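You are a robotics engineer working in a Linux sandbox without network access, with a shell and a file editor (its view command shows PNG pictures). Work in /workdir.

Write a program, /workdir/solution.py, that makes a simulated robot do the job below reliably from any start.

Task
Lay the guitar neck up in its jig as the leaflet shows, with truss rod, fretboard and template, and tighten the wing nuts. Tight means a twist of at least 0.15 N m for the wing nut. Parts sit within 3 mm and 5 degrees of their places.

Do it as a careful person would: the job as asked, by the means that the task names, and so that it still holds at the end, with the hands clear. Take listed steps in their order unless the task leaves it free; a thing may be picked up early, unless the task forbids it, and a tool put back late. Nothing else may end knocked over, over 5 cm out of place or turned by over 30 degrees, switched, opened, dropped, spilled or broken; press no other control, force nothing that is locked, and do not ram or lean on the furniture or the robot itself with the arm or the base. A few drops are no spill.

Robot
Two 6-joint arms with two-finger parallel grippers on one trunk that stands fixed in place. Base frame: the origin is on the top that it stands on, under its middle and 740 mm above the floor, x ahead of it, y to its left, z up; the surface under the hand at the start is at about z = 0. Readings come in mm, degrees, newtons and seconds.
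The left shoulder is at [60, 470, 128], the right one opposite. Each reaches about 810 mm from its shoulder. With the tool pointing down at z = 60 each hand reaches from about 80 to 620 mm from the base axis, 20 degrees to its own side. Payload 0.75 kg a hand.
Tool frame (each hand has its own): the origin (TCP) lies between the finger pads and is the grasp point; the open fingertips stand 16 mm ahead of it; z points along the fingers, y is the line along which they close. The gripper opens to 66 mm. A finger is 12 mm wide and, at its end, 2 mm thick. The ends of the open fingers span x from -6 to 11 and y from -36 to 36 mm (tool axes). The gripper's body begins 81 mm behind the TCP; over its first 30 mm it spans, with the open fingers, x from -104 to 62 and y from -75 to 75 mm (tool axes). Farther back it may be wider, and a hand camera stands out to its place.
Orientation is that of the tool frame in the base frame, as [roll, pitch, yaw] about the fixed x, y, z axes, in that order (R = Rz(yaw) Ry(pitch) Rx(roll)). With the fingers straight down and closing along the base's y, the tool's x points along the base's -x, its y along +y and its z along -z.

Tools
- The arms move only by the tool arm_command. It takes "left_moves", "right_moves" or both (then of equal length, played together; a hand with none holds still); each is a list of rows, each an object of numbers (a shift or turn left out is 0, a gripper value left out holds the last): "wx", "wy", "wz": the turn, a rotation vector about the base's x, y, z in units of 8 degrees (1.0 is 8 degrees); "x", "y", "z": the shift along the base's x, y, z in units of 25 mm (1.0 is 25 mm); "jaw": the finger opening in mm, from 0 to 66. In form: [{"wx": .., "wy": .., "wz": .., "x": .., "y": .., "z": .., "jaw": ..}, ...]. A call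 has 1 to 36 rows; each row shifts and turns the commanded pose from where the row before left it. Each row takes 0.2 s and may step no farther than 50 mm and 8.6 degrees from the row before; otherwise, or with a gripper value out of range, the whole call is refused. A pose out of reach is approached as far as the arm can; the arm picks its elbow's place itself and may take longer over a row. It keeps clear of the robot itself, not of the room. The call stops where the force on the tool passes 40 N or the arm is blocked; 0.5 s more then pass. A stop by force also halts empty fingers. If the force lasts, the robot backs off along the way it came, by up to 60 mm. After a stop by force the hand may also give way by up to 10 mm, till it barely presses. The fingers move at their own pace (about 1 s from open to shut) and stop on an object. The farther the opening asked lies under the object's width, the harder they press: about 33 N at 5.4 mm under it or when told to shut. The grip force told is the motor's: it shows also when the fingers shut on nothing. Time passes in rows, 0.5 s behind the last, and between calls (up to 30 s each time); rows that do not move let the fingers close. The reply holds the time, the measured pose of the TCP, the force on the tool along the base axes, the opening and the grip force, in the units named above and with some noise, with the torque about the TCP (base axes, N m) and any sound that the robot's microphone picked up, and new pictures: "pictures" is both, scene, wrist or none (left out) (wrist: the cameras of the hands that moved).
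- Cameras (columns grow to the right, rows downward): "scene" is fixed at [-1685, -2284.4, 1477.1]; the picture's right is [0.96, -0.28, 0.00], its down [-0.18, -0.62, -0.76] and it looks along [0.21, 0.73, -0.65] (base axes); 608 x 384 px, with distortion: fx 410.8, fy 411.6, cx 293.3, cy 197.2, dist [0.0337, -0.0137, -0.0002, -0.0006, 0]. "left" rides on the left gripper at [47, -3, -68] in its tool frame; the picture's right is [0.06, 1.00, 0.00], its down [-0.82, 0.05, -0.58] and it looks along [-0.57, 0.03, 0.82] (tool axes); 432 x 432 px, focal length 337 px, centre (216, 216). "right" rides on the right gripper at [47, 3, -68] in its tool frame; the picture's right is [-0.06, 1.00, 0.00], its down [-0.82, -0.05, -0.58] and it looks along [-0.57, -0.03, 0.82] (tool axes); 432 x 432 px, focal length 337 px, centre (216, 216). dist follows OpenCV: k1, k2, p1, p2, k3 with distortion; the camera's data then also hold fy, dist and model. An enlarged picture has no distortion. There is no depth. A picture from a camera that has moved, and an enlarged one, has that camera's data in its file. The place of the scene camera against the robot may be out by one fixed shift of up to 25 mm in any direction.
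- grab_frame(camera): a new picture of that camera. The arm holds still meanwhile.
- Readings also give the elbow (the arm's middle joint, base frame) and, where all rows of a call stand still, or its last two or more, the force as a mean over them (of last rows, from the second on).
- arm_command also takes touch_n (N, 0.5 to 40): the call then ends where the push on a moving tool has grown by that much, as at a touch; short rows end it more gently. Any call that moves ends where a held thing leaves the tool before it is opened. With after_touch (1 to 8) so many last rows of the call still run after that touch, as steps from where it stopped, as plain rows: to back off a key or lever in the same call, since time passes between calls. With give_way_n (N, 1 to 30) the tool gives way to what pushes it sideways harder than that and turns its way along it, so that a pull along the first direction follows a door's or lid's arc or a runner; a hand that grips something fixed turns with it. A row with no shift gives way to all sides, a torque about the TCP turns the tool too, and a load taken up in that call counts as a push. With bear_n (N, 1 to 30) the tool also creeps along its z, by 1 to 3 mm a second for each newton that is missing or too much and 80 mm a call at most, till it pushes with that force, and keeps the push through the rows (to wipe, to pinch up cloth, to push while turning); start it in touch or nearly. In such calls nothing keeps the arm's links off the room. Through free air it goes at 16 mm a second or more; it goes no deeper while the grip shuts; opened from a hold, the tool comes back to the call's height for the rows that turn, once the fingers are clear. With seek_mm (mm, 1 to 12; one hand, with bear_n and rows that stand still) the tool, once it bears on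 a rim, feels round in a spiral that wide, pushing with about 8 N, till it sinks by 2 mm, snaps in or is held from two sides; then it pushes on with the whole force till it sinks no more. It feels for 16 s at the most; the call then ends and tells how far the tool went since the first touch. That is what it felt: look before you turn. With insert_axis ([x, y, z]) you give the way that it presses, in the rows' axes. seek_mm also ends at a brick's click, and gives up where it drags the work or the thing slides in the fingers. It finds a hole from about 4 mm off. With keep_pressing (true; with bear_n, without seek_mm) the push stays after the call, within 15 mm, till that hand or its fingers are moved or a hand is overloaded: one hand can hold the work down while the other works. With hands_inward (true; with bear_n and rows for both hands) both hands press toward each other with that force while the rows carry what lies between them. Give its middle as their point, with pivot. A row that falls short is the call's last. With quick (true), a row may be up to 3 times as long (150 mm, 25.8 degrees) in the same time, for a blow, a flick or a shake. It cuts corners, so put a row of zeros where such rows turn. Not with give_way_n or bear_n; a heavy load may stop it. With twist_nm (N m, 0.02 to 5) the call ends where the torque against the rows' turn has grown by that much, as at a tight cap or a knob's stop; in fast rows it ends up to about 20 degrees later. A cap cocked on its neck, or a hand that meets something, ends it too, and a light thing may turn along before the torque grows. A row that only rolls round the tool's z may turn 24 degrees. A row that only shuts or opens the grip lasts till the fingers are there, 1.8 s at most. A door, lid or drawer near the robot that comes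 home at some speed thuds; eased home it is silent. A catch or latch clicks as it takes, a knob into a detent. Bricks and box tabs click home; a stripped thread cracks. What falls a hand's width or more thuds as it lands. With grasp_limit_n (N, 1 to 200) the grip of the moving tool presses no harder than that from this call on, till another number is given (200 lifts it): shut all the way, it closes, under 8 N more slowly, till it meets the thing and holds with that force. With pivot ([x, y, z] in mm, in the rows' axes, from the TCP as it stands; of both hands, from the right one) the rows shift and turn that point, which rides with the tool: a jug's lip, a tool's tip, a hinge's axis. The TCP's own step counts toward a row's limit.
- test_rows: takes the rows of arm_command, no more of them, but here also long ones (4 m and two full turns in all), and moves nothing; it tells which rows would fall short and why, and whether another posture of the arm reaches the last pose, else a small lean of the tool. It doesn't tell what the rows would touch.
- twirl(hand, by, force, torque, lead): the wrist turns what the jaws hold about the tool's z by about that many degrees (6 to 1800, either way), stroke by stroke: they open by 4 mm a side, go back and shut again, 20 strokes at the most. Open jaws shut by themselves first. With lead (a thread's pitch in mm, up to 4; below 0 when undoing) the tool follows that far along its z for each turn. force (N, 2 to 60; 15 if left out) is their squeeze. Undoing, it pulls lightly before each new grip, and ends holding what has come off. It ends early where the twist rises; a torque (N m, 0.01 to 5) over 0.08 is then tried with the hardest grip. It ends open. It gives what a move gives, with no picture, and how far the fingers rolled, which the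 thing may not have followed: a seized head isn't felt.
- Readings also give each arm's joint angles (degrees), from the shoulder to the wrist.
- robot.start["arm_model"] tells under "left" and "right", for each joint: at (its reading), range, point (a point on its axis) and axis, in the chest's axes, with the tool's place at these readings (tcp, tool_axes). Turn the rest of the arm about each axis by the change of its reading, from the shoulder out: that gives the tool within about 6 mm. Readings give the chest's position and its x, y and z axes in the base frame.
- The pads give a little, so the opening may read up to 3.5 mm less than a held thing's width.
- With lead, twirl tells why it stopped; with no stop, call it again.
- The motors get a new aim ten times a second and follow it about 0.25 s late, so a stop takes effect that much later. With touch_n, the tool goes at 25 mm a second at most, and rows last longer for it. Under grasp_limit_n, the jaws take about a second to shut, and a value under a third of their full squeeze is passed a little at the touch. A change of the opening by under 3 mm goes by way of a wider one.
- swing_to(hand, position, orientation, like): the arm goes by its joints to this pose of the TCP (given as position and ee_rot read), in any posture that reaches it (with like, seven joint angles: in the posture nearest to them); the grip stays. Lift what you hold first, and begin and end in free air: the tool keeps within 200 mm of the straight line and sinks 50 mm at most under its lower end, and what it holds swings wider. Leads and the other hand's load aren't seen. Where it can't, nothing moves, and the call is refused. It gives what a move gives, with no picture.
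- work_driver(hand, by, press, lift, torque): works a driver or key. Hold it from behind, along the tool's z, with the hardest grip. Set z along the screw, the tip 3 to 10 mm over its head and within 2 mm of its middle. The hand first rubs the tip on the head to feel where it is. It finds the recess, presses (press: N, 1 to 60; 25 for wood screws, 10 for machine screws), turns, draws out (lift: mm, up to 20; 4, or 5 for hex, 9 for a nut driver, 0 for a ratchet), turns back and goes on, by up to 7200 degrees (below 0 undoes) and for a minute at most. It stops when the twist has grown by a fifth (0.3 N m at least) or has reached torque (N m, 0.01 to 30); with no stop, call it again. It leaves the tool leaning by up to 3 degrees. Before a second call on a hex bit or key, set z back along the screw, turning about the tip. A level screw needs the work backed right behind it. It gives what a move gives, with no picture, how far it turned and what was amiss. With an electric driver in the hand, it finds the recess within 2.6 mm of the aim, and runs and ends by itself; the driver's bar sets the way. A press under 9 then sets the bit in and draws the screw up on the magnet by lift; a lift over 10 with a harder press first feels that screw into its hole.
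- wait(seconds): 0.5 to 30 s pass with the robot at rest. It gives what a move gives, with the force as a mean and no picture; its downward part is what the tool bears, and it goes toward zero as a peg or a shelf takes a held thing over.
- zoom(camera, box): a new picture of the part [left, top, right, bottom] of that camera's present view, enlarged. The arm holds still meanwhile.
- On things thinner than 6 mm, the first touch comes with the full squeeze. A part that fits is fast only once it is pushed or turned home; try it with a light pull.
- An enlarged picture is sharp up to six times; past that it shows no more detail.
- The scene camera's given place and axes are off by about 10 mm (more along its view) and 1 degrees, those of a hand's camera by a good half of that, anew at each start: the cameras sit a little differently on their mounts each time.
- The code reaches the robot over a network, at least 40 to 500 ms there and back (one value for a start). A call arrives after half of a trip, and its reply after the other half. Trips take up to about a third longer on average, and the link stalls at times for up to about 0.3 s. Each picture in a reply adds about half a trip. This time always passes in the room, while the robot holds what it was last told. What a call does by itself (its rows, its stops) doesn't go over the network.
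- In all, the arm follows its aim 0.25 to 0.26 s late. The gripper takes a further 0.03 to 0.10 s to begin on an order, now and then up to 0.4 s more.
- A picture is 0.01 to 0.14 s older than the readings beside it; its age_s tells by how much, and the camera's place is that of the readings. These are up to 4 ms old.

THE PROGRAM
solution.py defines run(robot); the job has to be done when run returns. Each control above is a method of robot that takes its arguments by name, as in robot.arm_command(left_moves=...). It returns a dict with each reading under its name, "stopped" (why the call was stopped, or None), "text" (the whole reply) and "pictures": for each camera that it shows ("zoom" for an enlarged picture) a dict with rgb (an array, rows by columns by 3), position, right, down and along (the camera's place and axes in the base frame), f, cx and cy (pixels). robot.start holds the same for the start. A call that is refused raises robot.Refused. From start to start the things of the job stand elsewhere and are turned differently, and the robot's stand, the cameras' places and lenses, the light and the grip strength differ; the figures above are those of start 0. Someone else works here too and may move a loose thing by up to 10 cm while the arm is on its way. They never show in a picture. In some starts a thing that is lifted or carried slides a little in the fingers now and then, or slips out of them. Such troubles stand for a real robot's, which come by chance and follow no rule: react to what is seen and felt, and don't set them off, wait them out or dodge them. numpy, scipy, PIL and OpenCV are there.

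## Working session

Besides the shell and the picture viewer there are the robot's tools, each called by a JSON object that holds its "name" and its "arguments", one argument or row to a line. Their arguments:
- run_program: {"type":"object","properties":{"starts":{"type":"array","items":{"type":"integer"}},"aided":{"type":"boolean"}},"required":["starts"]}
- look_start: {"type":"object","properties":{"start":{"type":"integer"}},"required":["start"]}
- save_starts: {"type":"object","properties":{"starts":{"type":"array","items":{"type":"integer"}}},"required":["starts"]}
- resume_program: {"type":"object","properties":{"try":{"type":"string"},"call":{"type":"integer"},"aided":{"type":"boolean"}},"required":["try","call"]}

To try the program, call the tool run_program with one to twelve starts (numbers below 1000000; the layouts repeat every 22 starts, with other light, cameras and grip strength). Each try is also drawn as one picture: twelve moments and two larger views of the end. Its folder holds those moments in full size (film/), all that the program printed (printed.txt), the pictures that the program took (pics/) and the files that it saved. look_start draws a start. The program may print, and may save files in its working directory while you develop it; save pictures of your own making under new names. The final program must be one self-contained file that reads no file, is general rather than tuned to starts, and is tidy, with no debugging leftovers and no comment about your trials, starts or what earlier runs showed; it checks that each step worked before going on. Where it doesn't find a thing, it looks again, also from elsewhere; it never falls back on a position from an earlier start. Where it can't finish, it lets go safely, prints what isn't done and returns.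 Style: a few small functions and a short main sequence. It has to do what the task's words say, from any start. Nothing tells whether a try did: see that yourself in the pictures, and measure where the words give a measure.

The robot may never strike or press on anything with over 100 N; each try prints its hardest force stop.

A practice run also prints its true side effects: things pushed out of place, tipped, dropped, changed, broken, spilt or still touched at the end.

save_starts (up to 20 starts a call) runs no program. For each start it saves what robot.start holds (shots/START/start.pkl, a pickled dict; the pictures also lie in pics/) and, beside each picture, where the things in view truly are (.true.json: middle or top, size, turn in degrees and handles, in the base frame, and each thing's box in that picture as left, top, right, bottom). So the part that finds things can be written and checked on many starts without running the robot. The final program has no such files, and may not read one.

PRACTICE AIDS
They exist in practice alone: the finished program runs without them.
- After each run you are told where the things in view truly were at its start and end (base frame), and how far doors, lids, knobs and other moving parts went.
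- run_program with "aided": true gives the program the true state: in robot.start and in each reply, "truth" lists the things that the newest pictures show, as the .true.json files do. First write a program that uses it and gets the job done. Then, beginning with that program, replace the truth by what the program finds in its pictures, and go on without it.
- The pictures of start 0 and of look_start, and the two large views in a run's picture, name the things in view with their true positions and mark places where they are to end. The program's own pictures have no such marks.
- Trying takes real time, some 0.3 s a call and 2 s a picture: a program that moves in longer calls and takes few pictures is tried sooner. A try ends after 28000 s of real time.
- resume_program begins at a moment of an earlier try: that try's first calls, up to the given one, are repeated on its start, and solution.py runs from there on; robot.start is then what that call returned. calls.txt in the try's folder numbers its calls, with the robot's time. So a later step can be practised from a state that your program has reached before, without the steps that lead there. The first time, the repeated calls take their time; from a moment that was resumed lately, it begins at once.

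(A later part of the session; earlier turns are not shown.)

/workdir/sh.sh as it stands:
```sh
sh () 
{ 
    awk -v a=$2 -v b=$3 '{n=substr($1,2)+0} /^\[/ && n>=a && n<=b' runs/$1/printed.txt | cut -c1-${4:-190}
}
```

```bash
cd /workdir; cat src/f_find.py; cat dev/dbg.py dev/x4.py
```

```text
# ---------------------------------------------------------------- finding the parts

BARS, NUTS, PINS = ([f'{kind} {k}' for k in range(count)] for kind, count in (('bar', 2), ('nut', 4), ('pin', 2)))
LOOSE = [['neck'], ['board'], ['rod'], ['template'], ['block'], BARS, NUTS]
LEAST_SCORE = dict(jig=.2, neck=.5, rod=.6, board=.5, template=.28, bar=.55, block=.6, nut=.73)
LIES_AT = dict(rod=REST_TOP, board=REST_TOP, template=REST_TOP)
RADIUS = dict(neck=330, rod=214, board=210, template=65, bar=46, block=45, pin=0, nut=0)
# A large part that has fallen may lie at these heights, and askew by about these angles.
STACK = (0, 14, 28, 42, 56)
ASKEW = dict(neck=(8, 2, 4), rod=(.5, 5, 4), board=(14, 3, 4), template=(5, 5, 4), bar=(12, 3, 4), block=(.1, .1, 4))
BENCH = (50, -600, 690, 680)
# x, y, z, yaw and pitch of the left hand for pictures that cover its half of the bench
SURVEY = [(290, 145, 250, -29, 18), (428, 276, 224, -6, 19), (479, 584, 343, -90, 16), (269, 477, 305, 108, 29),
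          (169, 174, 366, 89, 32)]
SECOND_SURVEY = [(370, 145, 312, -154, 21), (395, 585, 279, -20, 21), (471, 320, 373, 142, 33),
                 (236, 445, 294, 98, 28), (112, 148, 323, -4, 12)]


def survey(arms, views):
    """Pictures of the whole bench."""
    pictures = []
    for arm in arms:
        side, shots = SIDE[arm.hand], []
        if arm.bench is not None:
            clear_the_way(arms, arm)
        for x, y, z, yaw, pitch in views:
            arm.travel(pose([x, y * side, z], rot('yz', [pitch, yaw * side])) @ DOWN)
            shots.append(arm.shoot())
        arm.park()
        if arm.bench is None:
            arm.bench = bench_colour([shot['rgb'] for shot in shots])
        pictures += [arm.develop(shot) for shot in shots]
    return pictures


def covers(world, part, point, margin):
    """Whether a point lies over a part's outline."""
    corners = SHAPES[kind_of(part)].edges[:, :2]
    inside = apply(inv(world[part]), point)[:2]
    return (inside > corners.min(0) - margin).all() and (inside < corners.max(0) + margin).all()


def is_taken(world, others, T):
    on_robot = norm(T[:2, 3]) < 55 or norm(abs(T[:2, 3]) - [60, 470]) < 95
    return on_robot or any(covers(world, other, T[:3, 3], 6) for other in others)


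def locate(world, pictures, parts):
    """Searches the pictures for like parts that lie on the bench, and enters them. Gives those still missing.
    Their edges must bear a find out, except for nuts, which are too small for that from afar."""
    kind, missing = kind_of(parts[0]), list(parts)
    views = [(picture, world.camera_of(picture)) for picture in pictures]
    for score, T in search(views, SHAPES[kind], np.eye(4), LIES_AT.get(kind, 0), BENCH):
        if missing and score > LEAST_SCORE[kind] and not is_taken(world, world.parts(), T):
            before, (shift, turn) = world.snapshot(), dict(jig=(20, 3), nut=(6, 15)).get(kind, (6, 4))
            world.put(missing[0], T, spread([shift, shift, .1], [.03, .03, turn]))
            if kind == 'nut' or max(world.see_again(pictures, missing[0])) > SURE:
                missing.pop(0)
            else:
                world.restore(before)
    return missing


def find_all(world, arms):
    wanted = [['jig'], *LOOSE]
    for views in (SURVEY, SECOND_SURVEY):
        pictures = survey(arms, views)
        for picture in pictures[::3]:
            world.match(picture, picture.hand, picture.fingers, [])
        wanted = [missing for parts in wanted if (missing := locate(world, pictures, parts))]
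        if not wanted:
            break
    else:
        raise Trouble(f'not found: {", ".join(sum(wanted, []))}')
    for pin, y in zip(PINS, (22, -22)):
        world.put(pin, flat(0, y, BLOCK_THICK / 2), spread(.3, .5), 'block')


def clear_the_way(arms, arm):
    for other in arms:
        if other is not arm:
            other.park()


def call_arm(arms, point):
    """The arm that is nearer to a point; the other one makes way."""
    arm = min(arms, key=lambda arm: norm(arm.shoulder - point))
    clear_the_way(arms, arm)
    return arm


def go_look(arms, point, distance, slant=4):
    """Brings the nearer hand's camera to a point. Gives that arm, or None."""
    arm = call_arm(arms, point)
    view = arm.viewpoint(point, distance, slant)
    return arm if view is not None and arm.travel(view) else None


def look_round(world, arms, points):
    """Pictures of three points, each at another slant."""
    pictures = []
    for point, slant in zip(points, (4, 28, 16)):
        if arm := go_look(arms, point * [1, 1, 0], 360, slant):
            pictures.append(arm.look())
            world.see(pictures[-1])
    return pictures


def guesses(world, pictures, part, last, area):
    """The likeliest poses of a part that may have fallen anywhere; those near its last pose come first."""
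    kind, views = kind_of(part), [(picture, world.camera_of(picture)) for picture in pictures]
    ways, floors = rests(part)[:1 + (kind == 'pin')], STACK if RADIUS[kind] else [world.top]
    found = [find for way, floor in product(ways, floors) for find in search(views, SHAPES[kind], way, floor, area)]
    if kind == 'block':
        found = [(score, T @ flat(0, 0, 0, 180 * (T[:3, 0] @ last[:3, 0] < 0))) for score, T in found]
    found.sort(key=lambda find: min(norm((find[1] - last)[:2, 3]), 250) / 500 - find[0] - min(find[1][2, 3], 10) / 60)
    like = [other for other in world.parts() if kind_of(other) == kind or (other, kind) == ('rod', 'pin')]
    return [T for score, T in found if score > .3 and not is_taken(world, like, T)][:10]


def fit_best(world, pictures, part, poses, ways):
    """Enters a large part where its edges fit best, from these poses and ways of lying. Tells whether they fit."""
    before, fits = world.snapshot(), []
    for T, way in product(poses, ways):
        world.put(part, T @ way, np.zeros(6))
        world.loosen(part, spread(7, ASKEW[kind_of(part)]), T[:3, :3])
        shares = world.see_again(pictures, part)
        if max(shares) > SURE:
            fits.append((np.mean(shares), world.snapshot()))
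        world.restore(before)
    if fits:
        world.restore(max(fits, key=lambda fit: fit[0])[1])
    return bool(fits)


def rod_colour(world, picture, base, colour, xs):
    """At which points of a grid across the rod a picture shows that colour; four of them make a mm."""
    grid = np.dstack(np.meshgrid(xs, np.arange(-20, 20, .25), [7]))
    return picture.likeness(picture.project(apply(inv(world.camera_of(picture)) @ base, grid)), COLOUR[colour]) > .2


def examine_rod(world, arms, pictures):
    """Tells at which end the rod has its brass nut and, by its width from straight above, if it lies on its side."""
    base, rest = footing('rod', world['rod']), rest_of('rod', world['rod'])
    base = max((base, base @ flat(24, 0, 0, 180)), key=lambda T: sum(
        rod_colour(world, picture, T, 'brass', range(-212, -190, 3)).sum() for picture in pictures))
    views = [(arm, arm.overhead(flat(*base[:3, 3], yaw_of(base) + spin) @ DOWN)) for arm in arms for spin in (0, 180)]
    arm, view = min(views, key=lambda way: way[0].strain(way[1]) + norm((way[1] - base)[:2, 3]))
    clear_the_way(arms, arm)
    if arm.reaches(view) and arm.travel(view):
        pictures = [*pictures, arm.look()]
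        world.see(pictures[-1], [part for part in world.parts() if part not in ('rod', *NUTS)])
        width = np.percentile(rod_colour(world, pictures[-1], base, 'blue', range(-100, 101, 10)).sum(0) / 4, 70)
        rest = rests('rod')[int(width > 8.6)]
    fit_best(world, pictures, 'rod', [base], [rest])


def visit(world, arms, part, poses):
    """Goes to see a small part at each of these poses, till it shows. Tells whether it did."""
    for T in poses:
        world.put(part, T, spread([4, 4, .5], [.03, .03, 8]))
        if arm := go_look(arms, T[:3, 3], 200, 22):
            picture = arm.look(apply(T, [0, 0, 10]), 60)
            if world.see_nut(picture, part, spread(0, 0), .4) if part in NUTS else (world.see(picture)[part] or 0) > .5:
                return True
    world.forget(part)
    return False


def find_again(world, arms, part):
    """Looks for a part that is not where it was thought to be: round that place first, then all over the bench."""
    last, radius = world[part], RADIUS[kind_of(part)]
    spot, homes = last[:2, 3], world.homes.get(part, [])
    standing = [home for home in homes if norm(home[:2, 3] - spot) < 10][-1:] + [last] * (world.parent[part] == 'neck')
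    if part in PINS and visit(world, arms, part, standing):
        return
    world.forget(part)
    for views in (None, SECOND_SURVEY, SURVEY):
        ends = apply(last, [(radius * share, 0, 0) for share in (0, -.7, .7)])
        pictures = survey(arms, views) if views else look_round(world, arms, ends)
        poses = guesses(world, pictures, part, last, BENCH if views else np.r_[spot - 170, spot + 170])
        if fit_best(world, pictures, part, poses, rests(part)) if radius else visit(world, arms, part, poses):
            return part == 'rod' and examine_rod(world, arms, pictures)
    raise Trouble(f'{part} is lost')
# ================================================================ development only
import pickle, time, traceback, os, sys
np.set_printoptions(precision=2, suppress=True, linewidth=200)
cv2.setNumThreads(1)
LOG = dict(n=0, t=0, pics=0)
def say(*a): print(f"[{LOG['n']} {LOG['t']:.0f}s]", *a, flush=True)
def deg(d): return np.r_[d[:3], np.degrees(d[3:])]
def short(T): return f'({T[0,3]:.1f},{T[1,3]:.1f},{T[2,3]:.1f} yaw {yaw_of(T):.2f} tilt {tilt_of(T):.2f})'
class Spy:
    def __init__(s, robot): s.robot, s.start, s.Refused = robot, robot.start, robot.Refused; s.last = robot.start
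    def __getattr__(s, name):
        def call(**k):
            try: r = getattr(s.robot, name)(**k)
            except s.robot.Refused as e: LOG['n'] += 1; say('REFUSED', name, str(e)[:200]); raise
            LOG['n'] += 1; LOG['t'] = r.get('time', LOG['t'])
            if 'left_position' in r: s.last = r
            if r.get('truth'): LOG['truth'] = r['truth']
            extra = [l for l in r.get('text', '').split('\n') if l and not l.startswith(('time', 'left_', 'right_', 'left joints', 'right joints', 'chest', 'truth', 'stops so far'))] if name not in ('grab_frame', 'zoom', 'test_rows') else []
            if r.get('stopped') or extra: say('NOTE', name, r.get('stopped'), ' / '.join(extra)[:300])
            return r
        return call
def overlay(w, pic, z=1., text=''):
    im = cv2.resize(pic.rgb, None, fx=z, fy=z, interpolation=cv2.INTER_CUBIC)
    for n in w.parts() + [pic.hand]:
        sh = pic.fingers if n in SIDE else SHAPES[kind_of(n)]
        px, nm, sl, col, dk = visible_edges(pic, sh, w.relative(n, (pic.hand, 'camera'))[0], [] if n in SIDE else w.solids(pic, n))
        if not len(px): continue
        m, o, _ = find_edges(pic, px, nm, col, dk, 3); ok = ((m > .15) & (abs(o) < 1.5)).any(1)
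        for u, g in zip(px, ok): cv2.circle(im, tuple(np.int32(u * z * 8 - 4)), 6, (0, 255, 0) if g else (255, 0, 255), -1, cv2.LINE_AA, 3)
    im = np.ascontiguousarray(im[::-1, ::-1]); cv2.putText(im, text, (3, 12), 0, .42, (255, 255, 0), 1); return im
def wrap(owner, name, after):
    old = owner[name] if isinstance(owner, dict) else getattr(owner, name)
    def new(*a, **k):
        r = old(*a, **k); after(r, *a, **k); return r
    if isinstance(owner, dict): owner[name] = new
    else: setattr(owner, name, new)
def _develop(p, arm, data): p.rgb = data['rgb']; p.raw = (data, arm.opening, arm.bench); p.fresh = True
wrap(Arm, 'develop', _develop)
NAMES = dict(neck='routed neck', rod='truss rod', board='drilled', template='peghead', bar='clamp bar', block='pin block', pin='locating', nut='wing nut')
def true_of(arm, part):
    c = arm.world[part][:3, 3]; ts = [t for t in LOG.get('truth') or [] if t['name'].startswith(NAMES[kind_of(part)])]
    if not ts: return ''
    t = min(ts, key=lambda t: norm(np.array(t['centre']) - c)); return f"TRUE {part} {t['centre']} yaw {t['yaw']} tilt {t['tilt']} z {t['foot_top_z']} est {short(arm.world[part])}"
def _see(w, picture, parts=None):
    if not getattr(picture, 'fresh', False): return _old_see(w, picture, parts)
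    snap = w.snapshot(); r = _old_see(w, picture, parts); tag = f"{LOG['n']:04d}"
    os.makedirs('looks', exist_ok=True)
    if parts is None: pickle.dump((snap, picture.raw, picture.hand, picture.joints), open(f"looks/{tag}.pkl", 'wb'))
    cv2.imwrite(f"looks/{tag}.jpg", overlay(w, picture, 1.25, f"{LOG['n']} {picture.hand}")[..., ::-1])
    held = [f'{n} in hand moved {deg(twist_to(w.value[n], snap[0][n]))}' for n in w.parts() if w.parent[n] in SIDE]
    say('look' if parts is None else 'relook', picture.hand, ' '.join(f'{n}:{v:.2f}' for n, v in r.items() if v is not None), *held)
    return r
_old_see = World.see; World.see = _see
def _unfresh(old):
    def new(world, pictures, *a):
        for p in pictures: p.fresh = False
        if len(pictures) == 1: os.makedirs('looks', exist_ok=True); pickle.dump((world.snapshot(), pictures[0].raw, pictures[0].hand, pictures[0].joints), open(f"looks/{LOG['n']:04d}.pkl", 'wb')); cv2.imwrite(f"looks/{LOG['n']:04d}.jpg", pictures[0].rgb[::-1, ::-1, ::-1])
        return old(world, pictures, *a)
    return new
locate = _unfresh(locate)
wrap(Arm, 'inspect', lambda r, arm, part, *a, **k: LOG.get('truth') and say('   ', true_of(arm, part)))
def _settle(r, arm, T, *a, **k): say('settle', arm.hand, deg(twist_to(T, arm.tool)), 'lag', arm.lag)
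wrap(Arm, 'settle', _settle)
def state(arm):
    l = arm.robot.last; h = arm.hand
    return f"tool {arm.tool[:3,3]} give {deg(twist_to(arm.chain.forward(arm.world.joints[h] - arm.lag)[0], arm.chain.forward(arm.aim)[0]))} F {l[h+'_wrist_force']} M {l[h+'_moment']} w {arm.opening}"
wrap(Arm, 'lower', lambda r, arm, d, **k: say(f'lower {d:.1f}', state(arm)))
wrap(Arm, 'set_jaw', lambda r, arm, o: say(f'jaw {o}', state(arm)))
G = globals()
wrap(Arm, 'seek', lambda r, arm, *a: say('SOUGHT', state(arm)))
wrap(G, 'close_in', lambda r, w, way, part: say('close in', r, deg(twist_to(inv(way.arm.tool) @ w[part], inv(way.leaning)))))
wrap(G, 'search', lambda r, *a: say('search', ' '.join(f'{s:.2f}:{T[0,3]:.0f},{T[1,3]:.0f},{yaw_of(T):.0f}' for s, T in r[:6])))
wrap(G, 'survey', lambda r, *a: pickle.dump([(p.raw, p.hand, p.joints) for p in r] + [a[0][0].robot.start], open(f"survey_{LOG['n']}.pkl", 'wb')))
wrap(G, 'locate', lambda r, w, p, parts, *a: say('locate', *[f'{n} {short(w[n])}' for n in parts if n not in r], 'MISSING' * bool(r), *r))
wrap(G, 'plan', lambda r, w, arms, part, *a, **k: say('plan', part, short(w[part]), r and (r.arm.hand, r.hold.width, short(r.leaning @ DOWN), short(r.target))))
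wrap(G, 'take', lambda r, w, arms, way, part: say('TAKEN', part))
wrap(G, 'insert', lambda r, w, arm, part, seat, feel: say('INSERT', part, r, deg(twist_to(w.relative(part, seat.base)[0], seat.pose))))
wrap(Arm, 'lift', lambda r, arm, d, **k: say(f'lift {d:.1f}', state(arm)))
_assume = World.assume
def assume(w, name, to, T, dev):
    if to not in SIDE: say('found at', name, deg(twist_to(w.relative(name, to)[0], T)))
    _assume(w, name, to, T, dev)
World.assume = assume
wrap(G, 'is_seated', lambda r, w, arm, part, seat: say('SEATED', part, r, deg(twist_to(w.value[part], seat.pose))))
wrap(G, 'fit_in', lambda r, w, arms, part, seat: checkpoint(w, arms, part))
wrap(G, 'fit_rod', lambda r, w, arms, part, seat: checkpoint(w, arms, part))
wrap(G, 'rub', lambda r, w, arms, part: say('RUBBED'))
wrap(G, 'put_down', lambda r, w, arm, part, place: say('SET DOWN', part, short(w[part]), 'wanted', short(place)))
wrap(STEPS, 'finding the parts', lambda r, w, arms: checkpoint(w, arms, 'survey'))
wrap(G, 'find_again', lambda r, w, arms, part: say('FOUND AGAIN', part, short(w[part]), true_of(arms[0], part)))
wrap(G, 'guesses', lambda r, w, p, part, *a: say('guesses', part, *[short(T) for T in r[:5]]))
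wrap(G, 'visit', lambda r, w, arms, part, poses: say('VISIT', part, r))
wrap(G, 'fit_best', lambda r, w, p, part, poses, ways: say('FIT BEST', part, r, [round(tilt_of(T)) for T in ways]))
def _mishap(s, *a): Exception.__init__(s, *a); say('MISHAP', type(s).__name__, *a, 'in', ' < '.join(f.name for f in traceback.extract_stack()[-2::-1] if f.name not in ('new', 'expect', '<lambda>'))[:110])
Mishap.__init__ = _mishap
def _quiet(old):
    def new(world, pictures, part):
        for p in pictures: p.fresh = False
        return old(world, pictures, part)
    return new
World.see_again = _quiet(World.see_again)
def rstate(arm): return state(arm) + f' roll {arm.roll:.1f}'
wrap(G, 'sweep', lambda r, *a: say('sweep', f'{r[0]:.2f}', r[1], r[2] is not None and short(r[2])))
wrap(G, 'turn_nut', lambda r, w, arm, nut, torque, **k: say('TURN', nut, torque, r, f'z {w.value[nut][2,3] - NUT_DOWN:.1f}', rstate(arm)))
wrap(G, 'sits_on_stud', lambda r, w, arm, nut: say('ON STUD', nut, r, f'z {w.value[nut][2,3] - NUT_DOWN:.1f}', true_of(arm, BARS[int(np.argmin([norm(w[b][:3,3] - w[nut][:3,3]) for b in BARS]))]) if LOG.get('truth') else ''))
wrap(G, 'start_nut', lambda r, w, arms, nut, seat: checkpoint(w, arms, 'started ' + nut))
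wrap(G, 'tighten', lambda r, w, arms, arm, nut: checkpoint(w, arms, f'TIGHT {nut} {r}'))
wrap(G, 'preview', lambda r, w, arms, seat: say('neck at', deg(twist_to(w.value['neck'], NECK_SEAT.pose))))
def _see_nut(r, w, picture, nut, doubt, *a):
    c = apply(w.relative(nut, (picture.hand, 'camera'))[0], (0, 0, 10)); u = picture.project(c); z = 400 / (60 * picture.f / c[2])
    im = cv2.warpAffine(picture.rgb, np.array([[z, 0, 200 - z * (u[0] - .5) - .5], [0, z, 200 - z * (u[1] - .5) - .5]]), (400, 400), flags=cv2.INTER_CUBIC)
    for v in visible_edges(picture, SHAPES['nut'], w.relative(nut, (picture.hand, 'camera'))[0], w.solids(picture, nut))[0]: cv2.circle(im, tuple(np.int32(((v - u) * z + 199.5) * 8)), 8, (0, 255, 0) if r else (255, 0, 255), -1, cv2.LINE_AA, 3)
    im = np.ascontiguousarray(im[::-1, ::-1]); cv2.putText(im, f"{LOG['n']} {nut}", (3, 12), 0, .42, (255, 255, 0), 1)
    os.makedirs('nuts', exist_ok=True); cv2.imwrite(f"nuts/{LOG['n']:04d}.jpg", im[..., ::-1]); say('   nut', r, w.parent[nut], short(w.value[nut] if w.parent[nut] not in SIDE else DOWN @ w.value[nut]))
wrap(World, 'see_nut', _see_nut)
def checkpoint(world, arms, tag):
    pickle.dump((world.snapshot(), arms[0].robot.start, [{k: v for k, v in a.__dict__.items() if k not in ('robot', 'world', 'chain', 'hold')} for a in arms], dict(LOG), arms[0].world.homes), open(f"cp_{LOG['n']}.pkl", 'wb'))
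    say('CHECKPOINT', tag, f'cpu {time.process_time():.0f}')
def begin(robot, resume=None):
    robot = Spy(robot)
    if resume: snap, robot.start, states, log, homes = pickle.load(open(resume, 'rb')); LOG.update(log)
    pickle.dump([robot.start], open('start.pkl', 'wb'))
    chains = {hand: Chain(robot.start, hand) for hand in SIDE}
    world = World(chains, {hand: chains[hand].home for hand in SIDE}); arms = [Arm(robot, world, hand) for hand in SIDE]
    if resume:
        world.restore(snap); world.homes = {k: v if isinstance(v, list) else [v] for k, v in homes.items()}
        for a, s in zip(arms, states): a.__dict__.update(s)
    return world, arms
def run(robot):
    world, arms = begin(robot)
    try:
        for name, step in STEPS.items(): step(world, arms)
        say('ALL DONE')
    except Exception: traceback.print_exc()
    for arm in arms: free_hand(world, arm); arm.park()
    print('.' * 2400)
```

```bash
cd /workdir; . ./sh.sh; grep -nE "TURN|ON STUD|TIGHT|started|NOTE" runs/031_start51/printed.txt | awk -F: '{print $2 $3 $4}' | cut -c1-230 | tail -90
```

```text
[471 818s] TURN nut 1 0.2 False z 3.6 tool [327.26 273.23  82.27] give [-0.17 -0.28 -2.81  0.12  0.38  1.23] F [1.9, -1.3, -1.0] M [0.0, 0.01, 0.15] w 12.8 roll 154.0
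[474 826s] NOTE arm_command stopped in row 3 (left hand) the torque grew by the amount asked; the commanded pose is now the measured one stopped in row 3 (left hand) the torque grew by the amount asked; the commanded pose is now t
[474 826s] TURN nut 1 0.2 True z 3.6 tool [327.9  272.85  83.7 ] give [0. 0. 0. 0. 0. 0.] F [-1.3, 0.2, -2.4] M [-0.07, -0.11, 0.02] w 13.0 roll -20.8
[476 827s] ON STUD nut 1 True z 3.2 TRUE bar 1 [368.0, 270.0, 55.0] yaw -91.0 tilt 4 z [44.0, 67.0] est (373.0,273.0,45.4 yaw 90.44 tilt 0.24)
[479 832s] CHECKPOINT started nut 1 cpu 41
[502 868s] TURN nut 2 0.2 False z 5.6 tool [421.65  73.6   83.88] give [ 0.24 -0.43 -0.04 -0.13 -0.07  0.6 ] F [1.1, -1.3, 4.6] M [-0.09, -0.06, 0.11] w 13.5 roll 154.7
[505 878s] TURN nut 2 0.2 False z 5.1 tool [426.14  72.29  83.1 ] give [ 7.   -2.1   0.68 -1.16 -1.13  1.19] F [9.9, -8.7, 2.2] M [0.03, 0.1, 0.15] w 12.0 roll 154.3
[508 887s] TURN nut 2 0.2 False z 4.6 tool [422.67  73.62  84.42] give [ 1.39 -0.39  0.3  -0.   -0.23  1.08] F [3.5, -4.2, 6.7] M [0.13, 0.05, 0.08] w 13.3 roll 154.2
[511 895s] TURN nut 2 0.2 False z 4.1 tool [424.72  72.55  81.66] give [ 4.61 -1.21 -4.06 -0.71 -0.36  1.46] F [5.1, -4.0, 0.5] M [0.08, 0.04, 0.12] w 12.5 roll 154.2
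[514 904s] TURN nut 2 0.2 False z 3.6 tool [426.25  72.08  79.89] give [ 6.7  -1.9  -4.77 -0.66 -0.49  1.41] F [8.0, -8.8, 0.0] M [0.12, 0.01, 0.14] w 11.9 roll 154.3
[517 912s] TURN nut 2 0.2 False z 3.1 tool [424.01  72.93  80.94] give [ 3.2  -1.   -3.97 -0.43 -0.48  1.19] F [0.1, 0.8, -0.6] M [-0.01, -0.05, 0.13] w 12.5 roll 154.1
[520 921s] TURN nut 2 0.2 False z 2.6 tool [424.32  73.15  80.77] give [ 4.1  -0.7  -3.18 -0.49 -0.34  1.53] F [4.5, -4.1, 0.2] M [0.13, 0.0, 0.1] w 12.6 roll 154.2
[523 930s] TURN nut 2 0.2 False z 2.1 tool [423.71  73.13  79.04] give [ 4.2  -0.49 -3.28 -0.37 -0.09  1.3 ] F [-1.2, 1.9, 0.0] M [-0.12, -0.15, 0.09] w 12.6 roll 154.2
[526 938s] TURN nut 2 0.2 False z 1.6 tool [423.72  73.12  78.94] give [ 2.91  0.19 -5.19 -0.18 -0.14  1.09] F [3.1, -2.8, 0.9] M [0.08, -0.01, 0.13] w 12.1 roll 154.4
[530 948s] TURN nut 2 0.2 False z 1.1 tool [423.3   73.13  82.54] give [ 2.4  -0.05 -2.76 -0.04 -0.11  1.29] F [-1.4, 1.2, 0.5] M [0.07, 0.03, 0.09] w 12.6 roll 154.2
[532 950s] ON STUD nut 2 True z 0.7 TRUE bar 0 [369.0, 69.0, 54.0] yaw -90.0 tilt 1 z [46.0, 63.0] est (374.3,72.9,45.4 yaw 90.15 tilt 0.17)
[535 955s] CHECKPOINT started nut 2 cpu 43
[560 996s] TURN nut 3 0.2 False z 5.7 tool [329.07  73.23  82.85] give [-1.35 -2.49 -0.81 -0.28  0.04  1.14] F [0.0, -1.0, 4.6] M [-0.07, 0.02, 0.08] w 12.7 roll 154.0
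[563 1005s] TURN nut 3 0.2 False z 5.2 tool [332.09  71.69  83.34] give [ 4.28 -1.81  0.75 -1.05 -0.38  1.37] F [2.7, -3.5, -0.1] M [0.02, 0.02, 0.08] w 12.5 roll 154.2
[566 1013s] TURN nut 3 0.2 False z 4.7 tool [330.57  72.36  84.33] give [ 1.35 -1.21  0.52 -0.28 -0.42  1.52] F [0.5, 0.1, 3.4] M [0.1, 0.02, 0.06] w 12.3 roll 154.0
[569 1022s] TURN nut 3 0.2 False z 4.2 tool [331.79  71.89  81.42] give [ 3.57 -0.72 -3.27 -0.69 -0.34  1.25] F [4.0, -3.6, 0.1] M [0.08, -0.02, 0.07] w 12.6 roll 154.4
[572 1031s] TURN nut 3 0.2 False z 3.7 tool [331.17  72.18  82.11] give [ 2.76 -1.32 -2.77 -0.44 -0.31  1.31] F [4.2, -4.3, 0.5] M [0.06, -0.04, 0.12] w 12.5 roll 154.3
[575 1040s] TURN nut 3 0.2 False z 3.2 tool [330.87  72.57  82.92] give [ 2.46 -0.11 -1.49 -0.34 -0.16  1.57] F [1.3, 0.1, 0.1] M [0.01, -0.08, 0.1] w 12.4 roll 154.1
[578 1048s] TURN nut 3 0.2 False z 2.7 tool [330.99  72.17  80.93] give [ 2.67 -1.72 -2.97 -0.56 -0.14  1.45] F [2.9, -3.0, 0.2] M [0.1, 0.01, 0.12] w 12.5 roll 154.0
[581 1057s] TURN nut 3 0.2 False z 2.2 tool [330.78  72.26  81.22] give [ 2.46 -0.31 -1.98 -0.39 -0.24  1.39] F [2.8, -2.5, 0.3] M [0.06, 0.01, 0.06] w 12.4 roll 154.2
[584 1067s] TURN nut 3 0.2 False z 1.7 tool [331.18  72.38  82.03] give [ 2.86 -0.71 -1.97 -0.67 -0.31  1.21] F [2.8, -1.9, 0.7] M [0.08, 0.01, 0.1] w 12.8 roll 154.2
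[587 1076s] TURN nut 3 0.2 False z 1.2 tool [330.68  72.36  81.33] give [ 2.06 -1.31 -1.37 -0.61 -0.21  1.56] F [4.3, -4.6, 1.0] M [0.09, 0.03, 0.06] w 12.7 roll 154.0
[589 1077s] ON STUD nut 3 True z 0.4 TRUE bar 0 [369.0, 69.0, 54.0] yaw -90.0 tilt 1 z [46.0, 63.0] est (374.3,72.8,45.4 yaw 90.14 tilt 0.15)
[592 1082s] CHECKPOINT started nut 3 cpu 45
[595 1087s] ON STUD nut 1 True z 4.1 TRUE bar 1 [368.0, 270.0, 55.0] yaw -91.0 tilt 4 z [44.0, 67.0] est (373.2,272.7,45.4 yaw 90.43 tilt 0.20)
[598 1094s] NOTE arm_command stopped in row 4 (left hand) the torque grew by the amount asked; the commanded pose is now the measured one stopped in row 4 (left hand) the torque grew by the amount asked; the commanded pose is now 
[598 1094s] TURN nut 1 0.2 True z 4.0 tool [327.82 272.38  84.56] give [0. 0. 0. 0. 0. 0.] F [2.8, -1.2, -1.2] M [-0.01, -0.11, 0.06] w 12.9 roll -18.6
[600 1095s] ON STUD nut 1 True z 3.7 TRUE bar 1 [368.0, 270.0, 55.0] yaw -91.0 tilt 4 z [44.0, 67.0] est (373.2,272.7,45.4 yaw 90.43 tilt 0.20)
[606 1109s] NOTE arm_command stopped in row 17 (left hand) the torque grew by the amount asked; the commanded pose is now the measured one stopped in row 17 (left hand) the torque grew by the amount asked; the commanded pose is no
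[606 1109s] TURN nut 1 0.3 True z 3.6 tool [326.69 272.76  83.23] give [0. 0. 0. 0. 0. 0.] F [-0.3, -0.8, 2.8] M [-0.07, 0.03, 0.06] w 12.8 roll -21.8
[608 1111s] ON STUD nut 1 True z 4.4 TRUE bar 1 [368.0, 270.0, 55.0] yaw -91.0 tilt 4 z [44.0, 67.0] est (373.2,272.7,45.4 yaw 90.43 tilt 0.20)
[609 1111s] ON STUD nut 1 True z 4.1 TRUE bar 1 [368.0, 270.0, 55.0] yaw -91.0 tilt 4 z [44.0, 67.0] est (373.2,272.7,45.4 yaw 90.43 tilt 0.20)
[615 1121s] NOTE arm_command stopped in row 4 (left hand) the torque grew by the amount asked; the commanded pose is now the measured one stopped in row 4 (left hand) the torque grew by the amount asked; the commanded pose is now 
[615 1121s] TURN nut 1 0.2 True z 4.0 tool [327.93 272.62  83.31] give [0. 0. 0. 0. 0. 0.] F [2.4, -0.6, -1.1] M [-0.07, -0.07, 0.02] w 13.1 roll -17.3
[617 1123s] ON STUD nut 1 True z 4.0 TRUE bar 1 [368.0, 270.0, 55.0] yaw -91.0 tilt 4 z [44.0, 67.0] est (373.2,272.7,45.4 yaw 90.43 tilt 0.20)
[623 1137s] NOTE arm_command stopped in row 16 (left hand) the torque grew by the amount asked; the commanded pose is now the measured one stopped in row 16 (left hand) the torque grew by the amount asked; the commanded pose is no
[623 1137s] TURN nut 1 0.3 True z 3.9 tool [326.72 272.77  83.93] give [0. 0. 0. 0. 0. 0.] F [0.7, 0.4, 1.8] M [-0.05, 0.05, 0.06] w 12.3 roll -19.7
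[625 1139s] ON STUD nut 1 True z 4.3 TRUE bar 1 [368.0, 270.0, 55.0] yaw -91.0 tilt 4 z [44.0, 67.0] est (373.2,272.7,45.4 yaw 90.44 tilt 0.20)
[626 1139s] ON STUD nut 1 True z 4.4 TRUE bar 1 [368.0, 270.0, 55.0] yaw -91.0 tilt 4 z [44.0, 67.0] est (373.2,272.7,45.4 yaw 90.44 tilt 0.20)
[632 1149s] NOTE arm_command stopped in row 5 (left hand) the torque grew by the amount asked; the commanded pose is now the measured one stopped in row 5 (left hand) the torque grew by the amount asked; the commanded pose is now 
[632 1149s] TURN nut 1 0.2 True z 4.3 tool [326.91 272.48  83.97] give [0. 0. 0. 0. 0. 0.] F [0.9, 0.6, -3.1] M [0.11, 0.08, 0.35] w 13.7 roll -13.4
[634 1151s] ON STUD nut 1 True z 3.9 TRUE bar 1 [368.0, 270.0, 55.0] yaw -91.0 tilt 4 z [44.0, 67.0] est (373.1,272.6,45.4 yaw 90.44 tilt 0.20)
[640 1171s] TURN nut 1 0.3 False z 3.7 tool [326.98 272.95  82.54] give [-0.08 -0.32 -2.5  -0.15  0.18  1.16] F [1.8, -1.9, 2.1] M [0.1, 0.08, 0.2] w 12.6 roll 27.5
[642 1173s] ON STUD nut 1 True z 3.7 TRUE bar 1 [368.0, 270.0, 55.0] yaw -91.0 tilt 4 z [44.0, 67.0] est (373.1,272.6,45.4 yaw 90.44 tilt 0.20)
[645 1179s] NOTE arm_command stopped in row 4 (left hand) the torque grew by the amount asked; the commanded pose is now the measured one stopped in row 4 (left hand) the torque grew by the amount asked; the commanded pose is now 
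[645 1179s] TURN nut 1 0.2 True z 3.6 tool [327.52 270.72  83.25] give [0. 0. 0. 0. 0. 0.] F [0.2, -0.5, 0.0] M [-0.08, 0.07, 0.09] w 13.4 roll 39.5
[647 1181s] ON STUD nut 1 True z 3.4 TRUE bar 1 [368.0, 270.0, 55.0] yaw -91.0 tilt 4 z [44.0, 67.0] est (373.1,272.6,45.4 yaw 90.44 tilt 0.20)
[653 1195s] NOTE arm_command stopped in row 16 (left hand) the torque grew by the amount asked; the commanded pose is now the measured one stopped in row 16 (left hand) the torque grew by the amount asked; the commanded pose is no
[653 1195s] TURN nut 1 0.3 True z 3.4 tool [326.51 273.28  83.41] give [0. 0. 0. 0. 0. 0.] F [0.9, -1.5, 1.6] M [0.02, 0.06, 0.12] w 13.0 roll 32.9
[655 1196s] ON STUD nut 1 True z 3.8 TRUE bar 1 [368.0, 270.0, 55.0] yaw -91.0 tilt 3 z [44.0, 67.0] est (373.1,272.6,45.4 yaw 90.44 tilt 0.20)
[656 1196s] ON STUD nut 1 True z 3.8 TRUE bar 1 [368.0, 270.0, 55.0] yaw -91.0 tilt 3 z [44.0, 67.0] est (373.1,272.6,45.4 yaw 90.44 tilt 0.20)
[662 1207s] NOTE arm_command stopped in row 4 (left hand) the torque grew by the amount asked; the commanded pose is now the measured one stopped in row 4 (left hand) the torque grew by the amount asked; the commanded pose is now 
[662 1207s] TURN nut 1 0.2 True z 3.7 tool [327.41 271.45  83.29] give [0. 0. 0. 0. 0. 0.] F [0.8, -0.6, -1.1] M [-0.12, -0.1, 0.01] w 12.8 roll 37.7
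[664 1209s] ON STUD nut 1 True z 3.6 TRUE bar 1 [368.0, 270.0, 55.0] yaw -91.0 tilt 3 z [44.0, 67.0] est (373.0,272.6,45.4 yaw 90.44 tilt 0.20)
[670 1223s] NOTE arm_command stopped in row 17 (left hand) the torque grew by the amount asked; the commanded pose is now the measured one stopped in row 17 (left hand) the torque grew by the amount asked; the commanded pose is no
[670 1223s] TURN nut 1 0.3 True z 3.6 tool [326.84 272.92  83.33] give [0. 0. 0. 0. 0. 0.] F [0.7, -1.1, 2.0] M [0.01, 0.07, 0.05] w 12.9 roll 35.0
[672 1225s] ON STUD nut 1 True z 3.9 TRUE bar 1 [368.0, 270.0, 55.0] yaw -91.0 tilt 3 z [44.0, 67.0] est (373.0,272.6,45.4 yaw 90.44 tilt 0.20)
[675 1230s] CHECKPOINT TIGHT nut 1 False cpu 50
[678 1234s] ON STUD nut 0 True z -1.6 TRUE bar 1 [368.0, 270.0, 55.0] yaw -91.0 tilt 3 z [44.0, 67.0] est (373.0,272.6,45.4 yaw 90.44 tilt 0.20)
[681 1240s] NOTE arm_command stopped in row 4 (left hand) the torque grew by the amount asked; the commanded pose is now the measured one stopped in row 4 (left hand) the torque grew by the amount asked; the commanded pose is now 
[681 1240s] TURN nut 0 0.2 True z -1.7 tool [420.67 273.53  81.24] give [0. 0. 0. 0. 0. 0.] F [1.7, 0.1, -3.9] M [0.03, -0.11, 0.05] w 13.3 roll -31.0
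[683 1242s] ON STUD nut 0 True z -1.3 TRUE bar 1 [368.0, 270.0, 55.0] yaw -91.0 tilt 3 z [44.0, 67.0] est (373.0,272.6,45.4 yaw 90.44 tilt 0.21)
[689 1256s] NOTE arm_command stopped in row 17 (left hand) the torque grew by the amount asked; the commanded pose is now the measured one stopped in row 17 (left hand) the torque grew by the amount asked; the commanded pose is no
[689 1256s] TURN nut 0 0.3 True z -1.4 tool [418.65 273.07  80.95] give [0. 0. 0. 0. 0. 0.] F [-1.0, 0.5, -2.0] M [0.05, -0.02, 0.13] w 12.8 roll -35.9
[691 1257s] ON STUD nut 0 True z 0.6 TRUE bar 1 [368.0, 270.0, 55.0] yaw -91.0 tilt 3 z [44.0, 67.0] est (373.0,272.6,45.4 yaw 90.45 tilt 0.20)
[694 1262s] CHECKPOINT TIGHT nut 0 True cpu 51
[697 1266s] ON STUD nut 2 True z 0.6 TRUE bar 0 [368.0, 69.0, 54.0] yaw -90.0 tilt 0 z [46.0, 62.0] est (374.2,72.7,45.4 yaw 90.16 tilt 0.15)
[700 1274s] TURN nut 2 0.2 False z 0.0 tool [422.29  72.94  80.14] give [ 1.   -1.04 -1.69 -0.12 -0.23  0.89] F [1.5, -1.2, 0.0] M [0.19, -0.06, 0.07] w 13.4 roll 154.4
[703 1283s] TURN nut 2 0.2 False z -0.5 tool [424.94  72.28  80.9 ] give [ 4.7  -1.59 -4.26 -0.63 -0.18  1.15] F [0.1, -0.1, -0.4] M [-0.28, -0.24, 0.14] w 12.4 roll 154.4
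[706 1291s] NOTE arm_command stopped in row 4 (left hand) the torque grew by the amount asked; the commanded pose is now the measured one stopped in row 4 (left hand) the torque grew by the amount asked; the commanded pose is now 
[706 1291s] TURN nut 2 0.2 True z -0.6 tool [421.39  74.31  79.64] give [0. 0. 0. 0. 0. 0.] F [0.7, -1.1, 1.5] M [0.0, -0.04, -0.17] w 12.5 roll 23.6
[708 1292s] ON STUD nut 2 True z -1.0 TRUE bar 0 [368.0, 69.0, 54.0] yaw -90.0 tilt 1 z [45.0, 63.0] est (374.3,72.6,45.3 yaw 90.19 tilt 0.20)
[714 1306s] NOTE arm_command stopped in row 14 (left hand) the torque grew by the amount asked; the commanded pose is now the measured one stopped in row 14 (left hand) the torque grew by the amount asked; the commanded pose is no
[714 1306s] TURN nut 2 0.3 True z -1.1 tool [420.22  75.46  79.07] give [0. 0. 0. 0. 0. 0.] F [1.3, -2.7, 1.3] M [0.11, 0.03, 0.11] w 12.8 roll 25.9
[716 1307s] ON STUD nut 2 True z -0.7 TRUE bar 0 [368.0, 69.0, 54.0] yaw -90.0 tilt 1 z [45.0, 63.0] est (374.4,72.5,45.4 yaw 90.22 tilt 0.26)
[719 1313s] CHECKPOINT TIGHT nut 2 True cpu 52
[722 1316s] ON STUD nut 3 True z 0.8 TRUE bar 0 [368.0, 69.0, 54.0] yaw -90.0 tilt 1 z [45.0, 63.0] est (374.5,72.5,45.4 yaw 90.23 tilt 0.31)
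[725 1325s] TURN nut 3 0.2 False z 0.3 tool [330.71  72.51  82.11] give [ 2.19 -0.48 -3.1  -0.12 -0.09  1.6 ] F [1.6, -1.2, -0.2] M [-0.04, 0.01, 0.3] w 12.8 roll 154.0
[728 1333s] NOTE arm_command stopped in row 4 (left hand) the torque grew by the amount asked; the commanded pose is now the measured one stopped in row 4 (left hand) the torque grew by the amount asked; the commanded pose is now 
[728 1333s] TURN nut 3 0.2 True z 0.1 tool [329.16  74.77  81.24] give [0. 0. 0. 0. 0. 0.] F [1.3, -1.9, 1.6] M [0.12, 0.01, -0.21] w 12.5 roll 27.3
[730 1335s] ON STUD nut 3 True z -0.7 TRUE bar 0 [368.0, 69.0, 54.0] yaw -90.0 tilt 0 z [46.0, 62.0] est (374.4,72.5,45.4 yaw 90.23 tilt 0.26)
[736 1354s] NOTE arm_command stopped in row 36 (left hand) the torque grew by the amount asked; the commanded pose is now the measured one stopped in row 36 (left hand) the torque grew by the amount asked; the commanded pose is no
[736 1354s] TURN nut 3 0.3 True z -0.9 tool [329.36  73.05  79.74] give [0. 0. 0. 0. 0. 0.] F [2.1, -2.6, 3.2] M [0.11, 0.03, 0.01] w 12.6 roll 72.1
[738 1355s] ON STUD nut 3 True z -0.1 TRUE bar 0 [368.0, 69.0, 54.0] yaw -90.0 tilt 0 z [46.0, 62.0] est (374.3,72.5,45.4 yaw 90.20 tilt 0.22)
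[741 1360s] CHECKPOINT TIGHT nut 3 True cpu 53
```

```bash
cd /workdir; grep -nE "NOTE.*force" runs/031_start56/printed.txt | cut -c1-250; ls runs/031_start56 | head -30
```

```text
744:[671 1140s] NOTE arm_command stopped in row 14 (left hand): the force on the tool passed its limit at 40 N (the readings are from after the stop); the commanded pose is now the measured one stopped in row 14 (left hand): the force on the tool pas
calls.txt
cp_161.pkl
cp_194.pkl
cp_22.pkl
cp_243.pkl
cp_279.pkl
cp_332.pkl
cp_368.pkl
cp_429.pkl
cp_484.pkl
cp_564.pkl
cp_57.pkl
cp_619.pkl
cp_693.pkl
cp_718.pkl
cp_741.pkl
cp_766.pkl
cp_89.pkl
film
film.png
looks
nuts
pics
printed.txt
solution.py
start.pkl
survey_22.pkl
```

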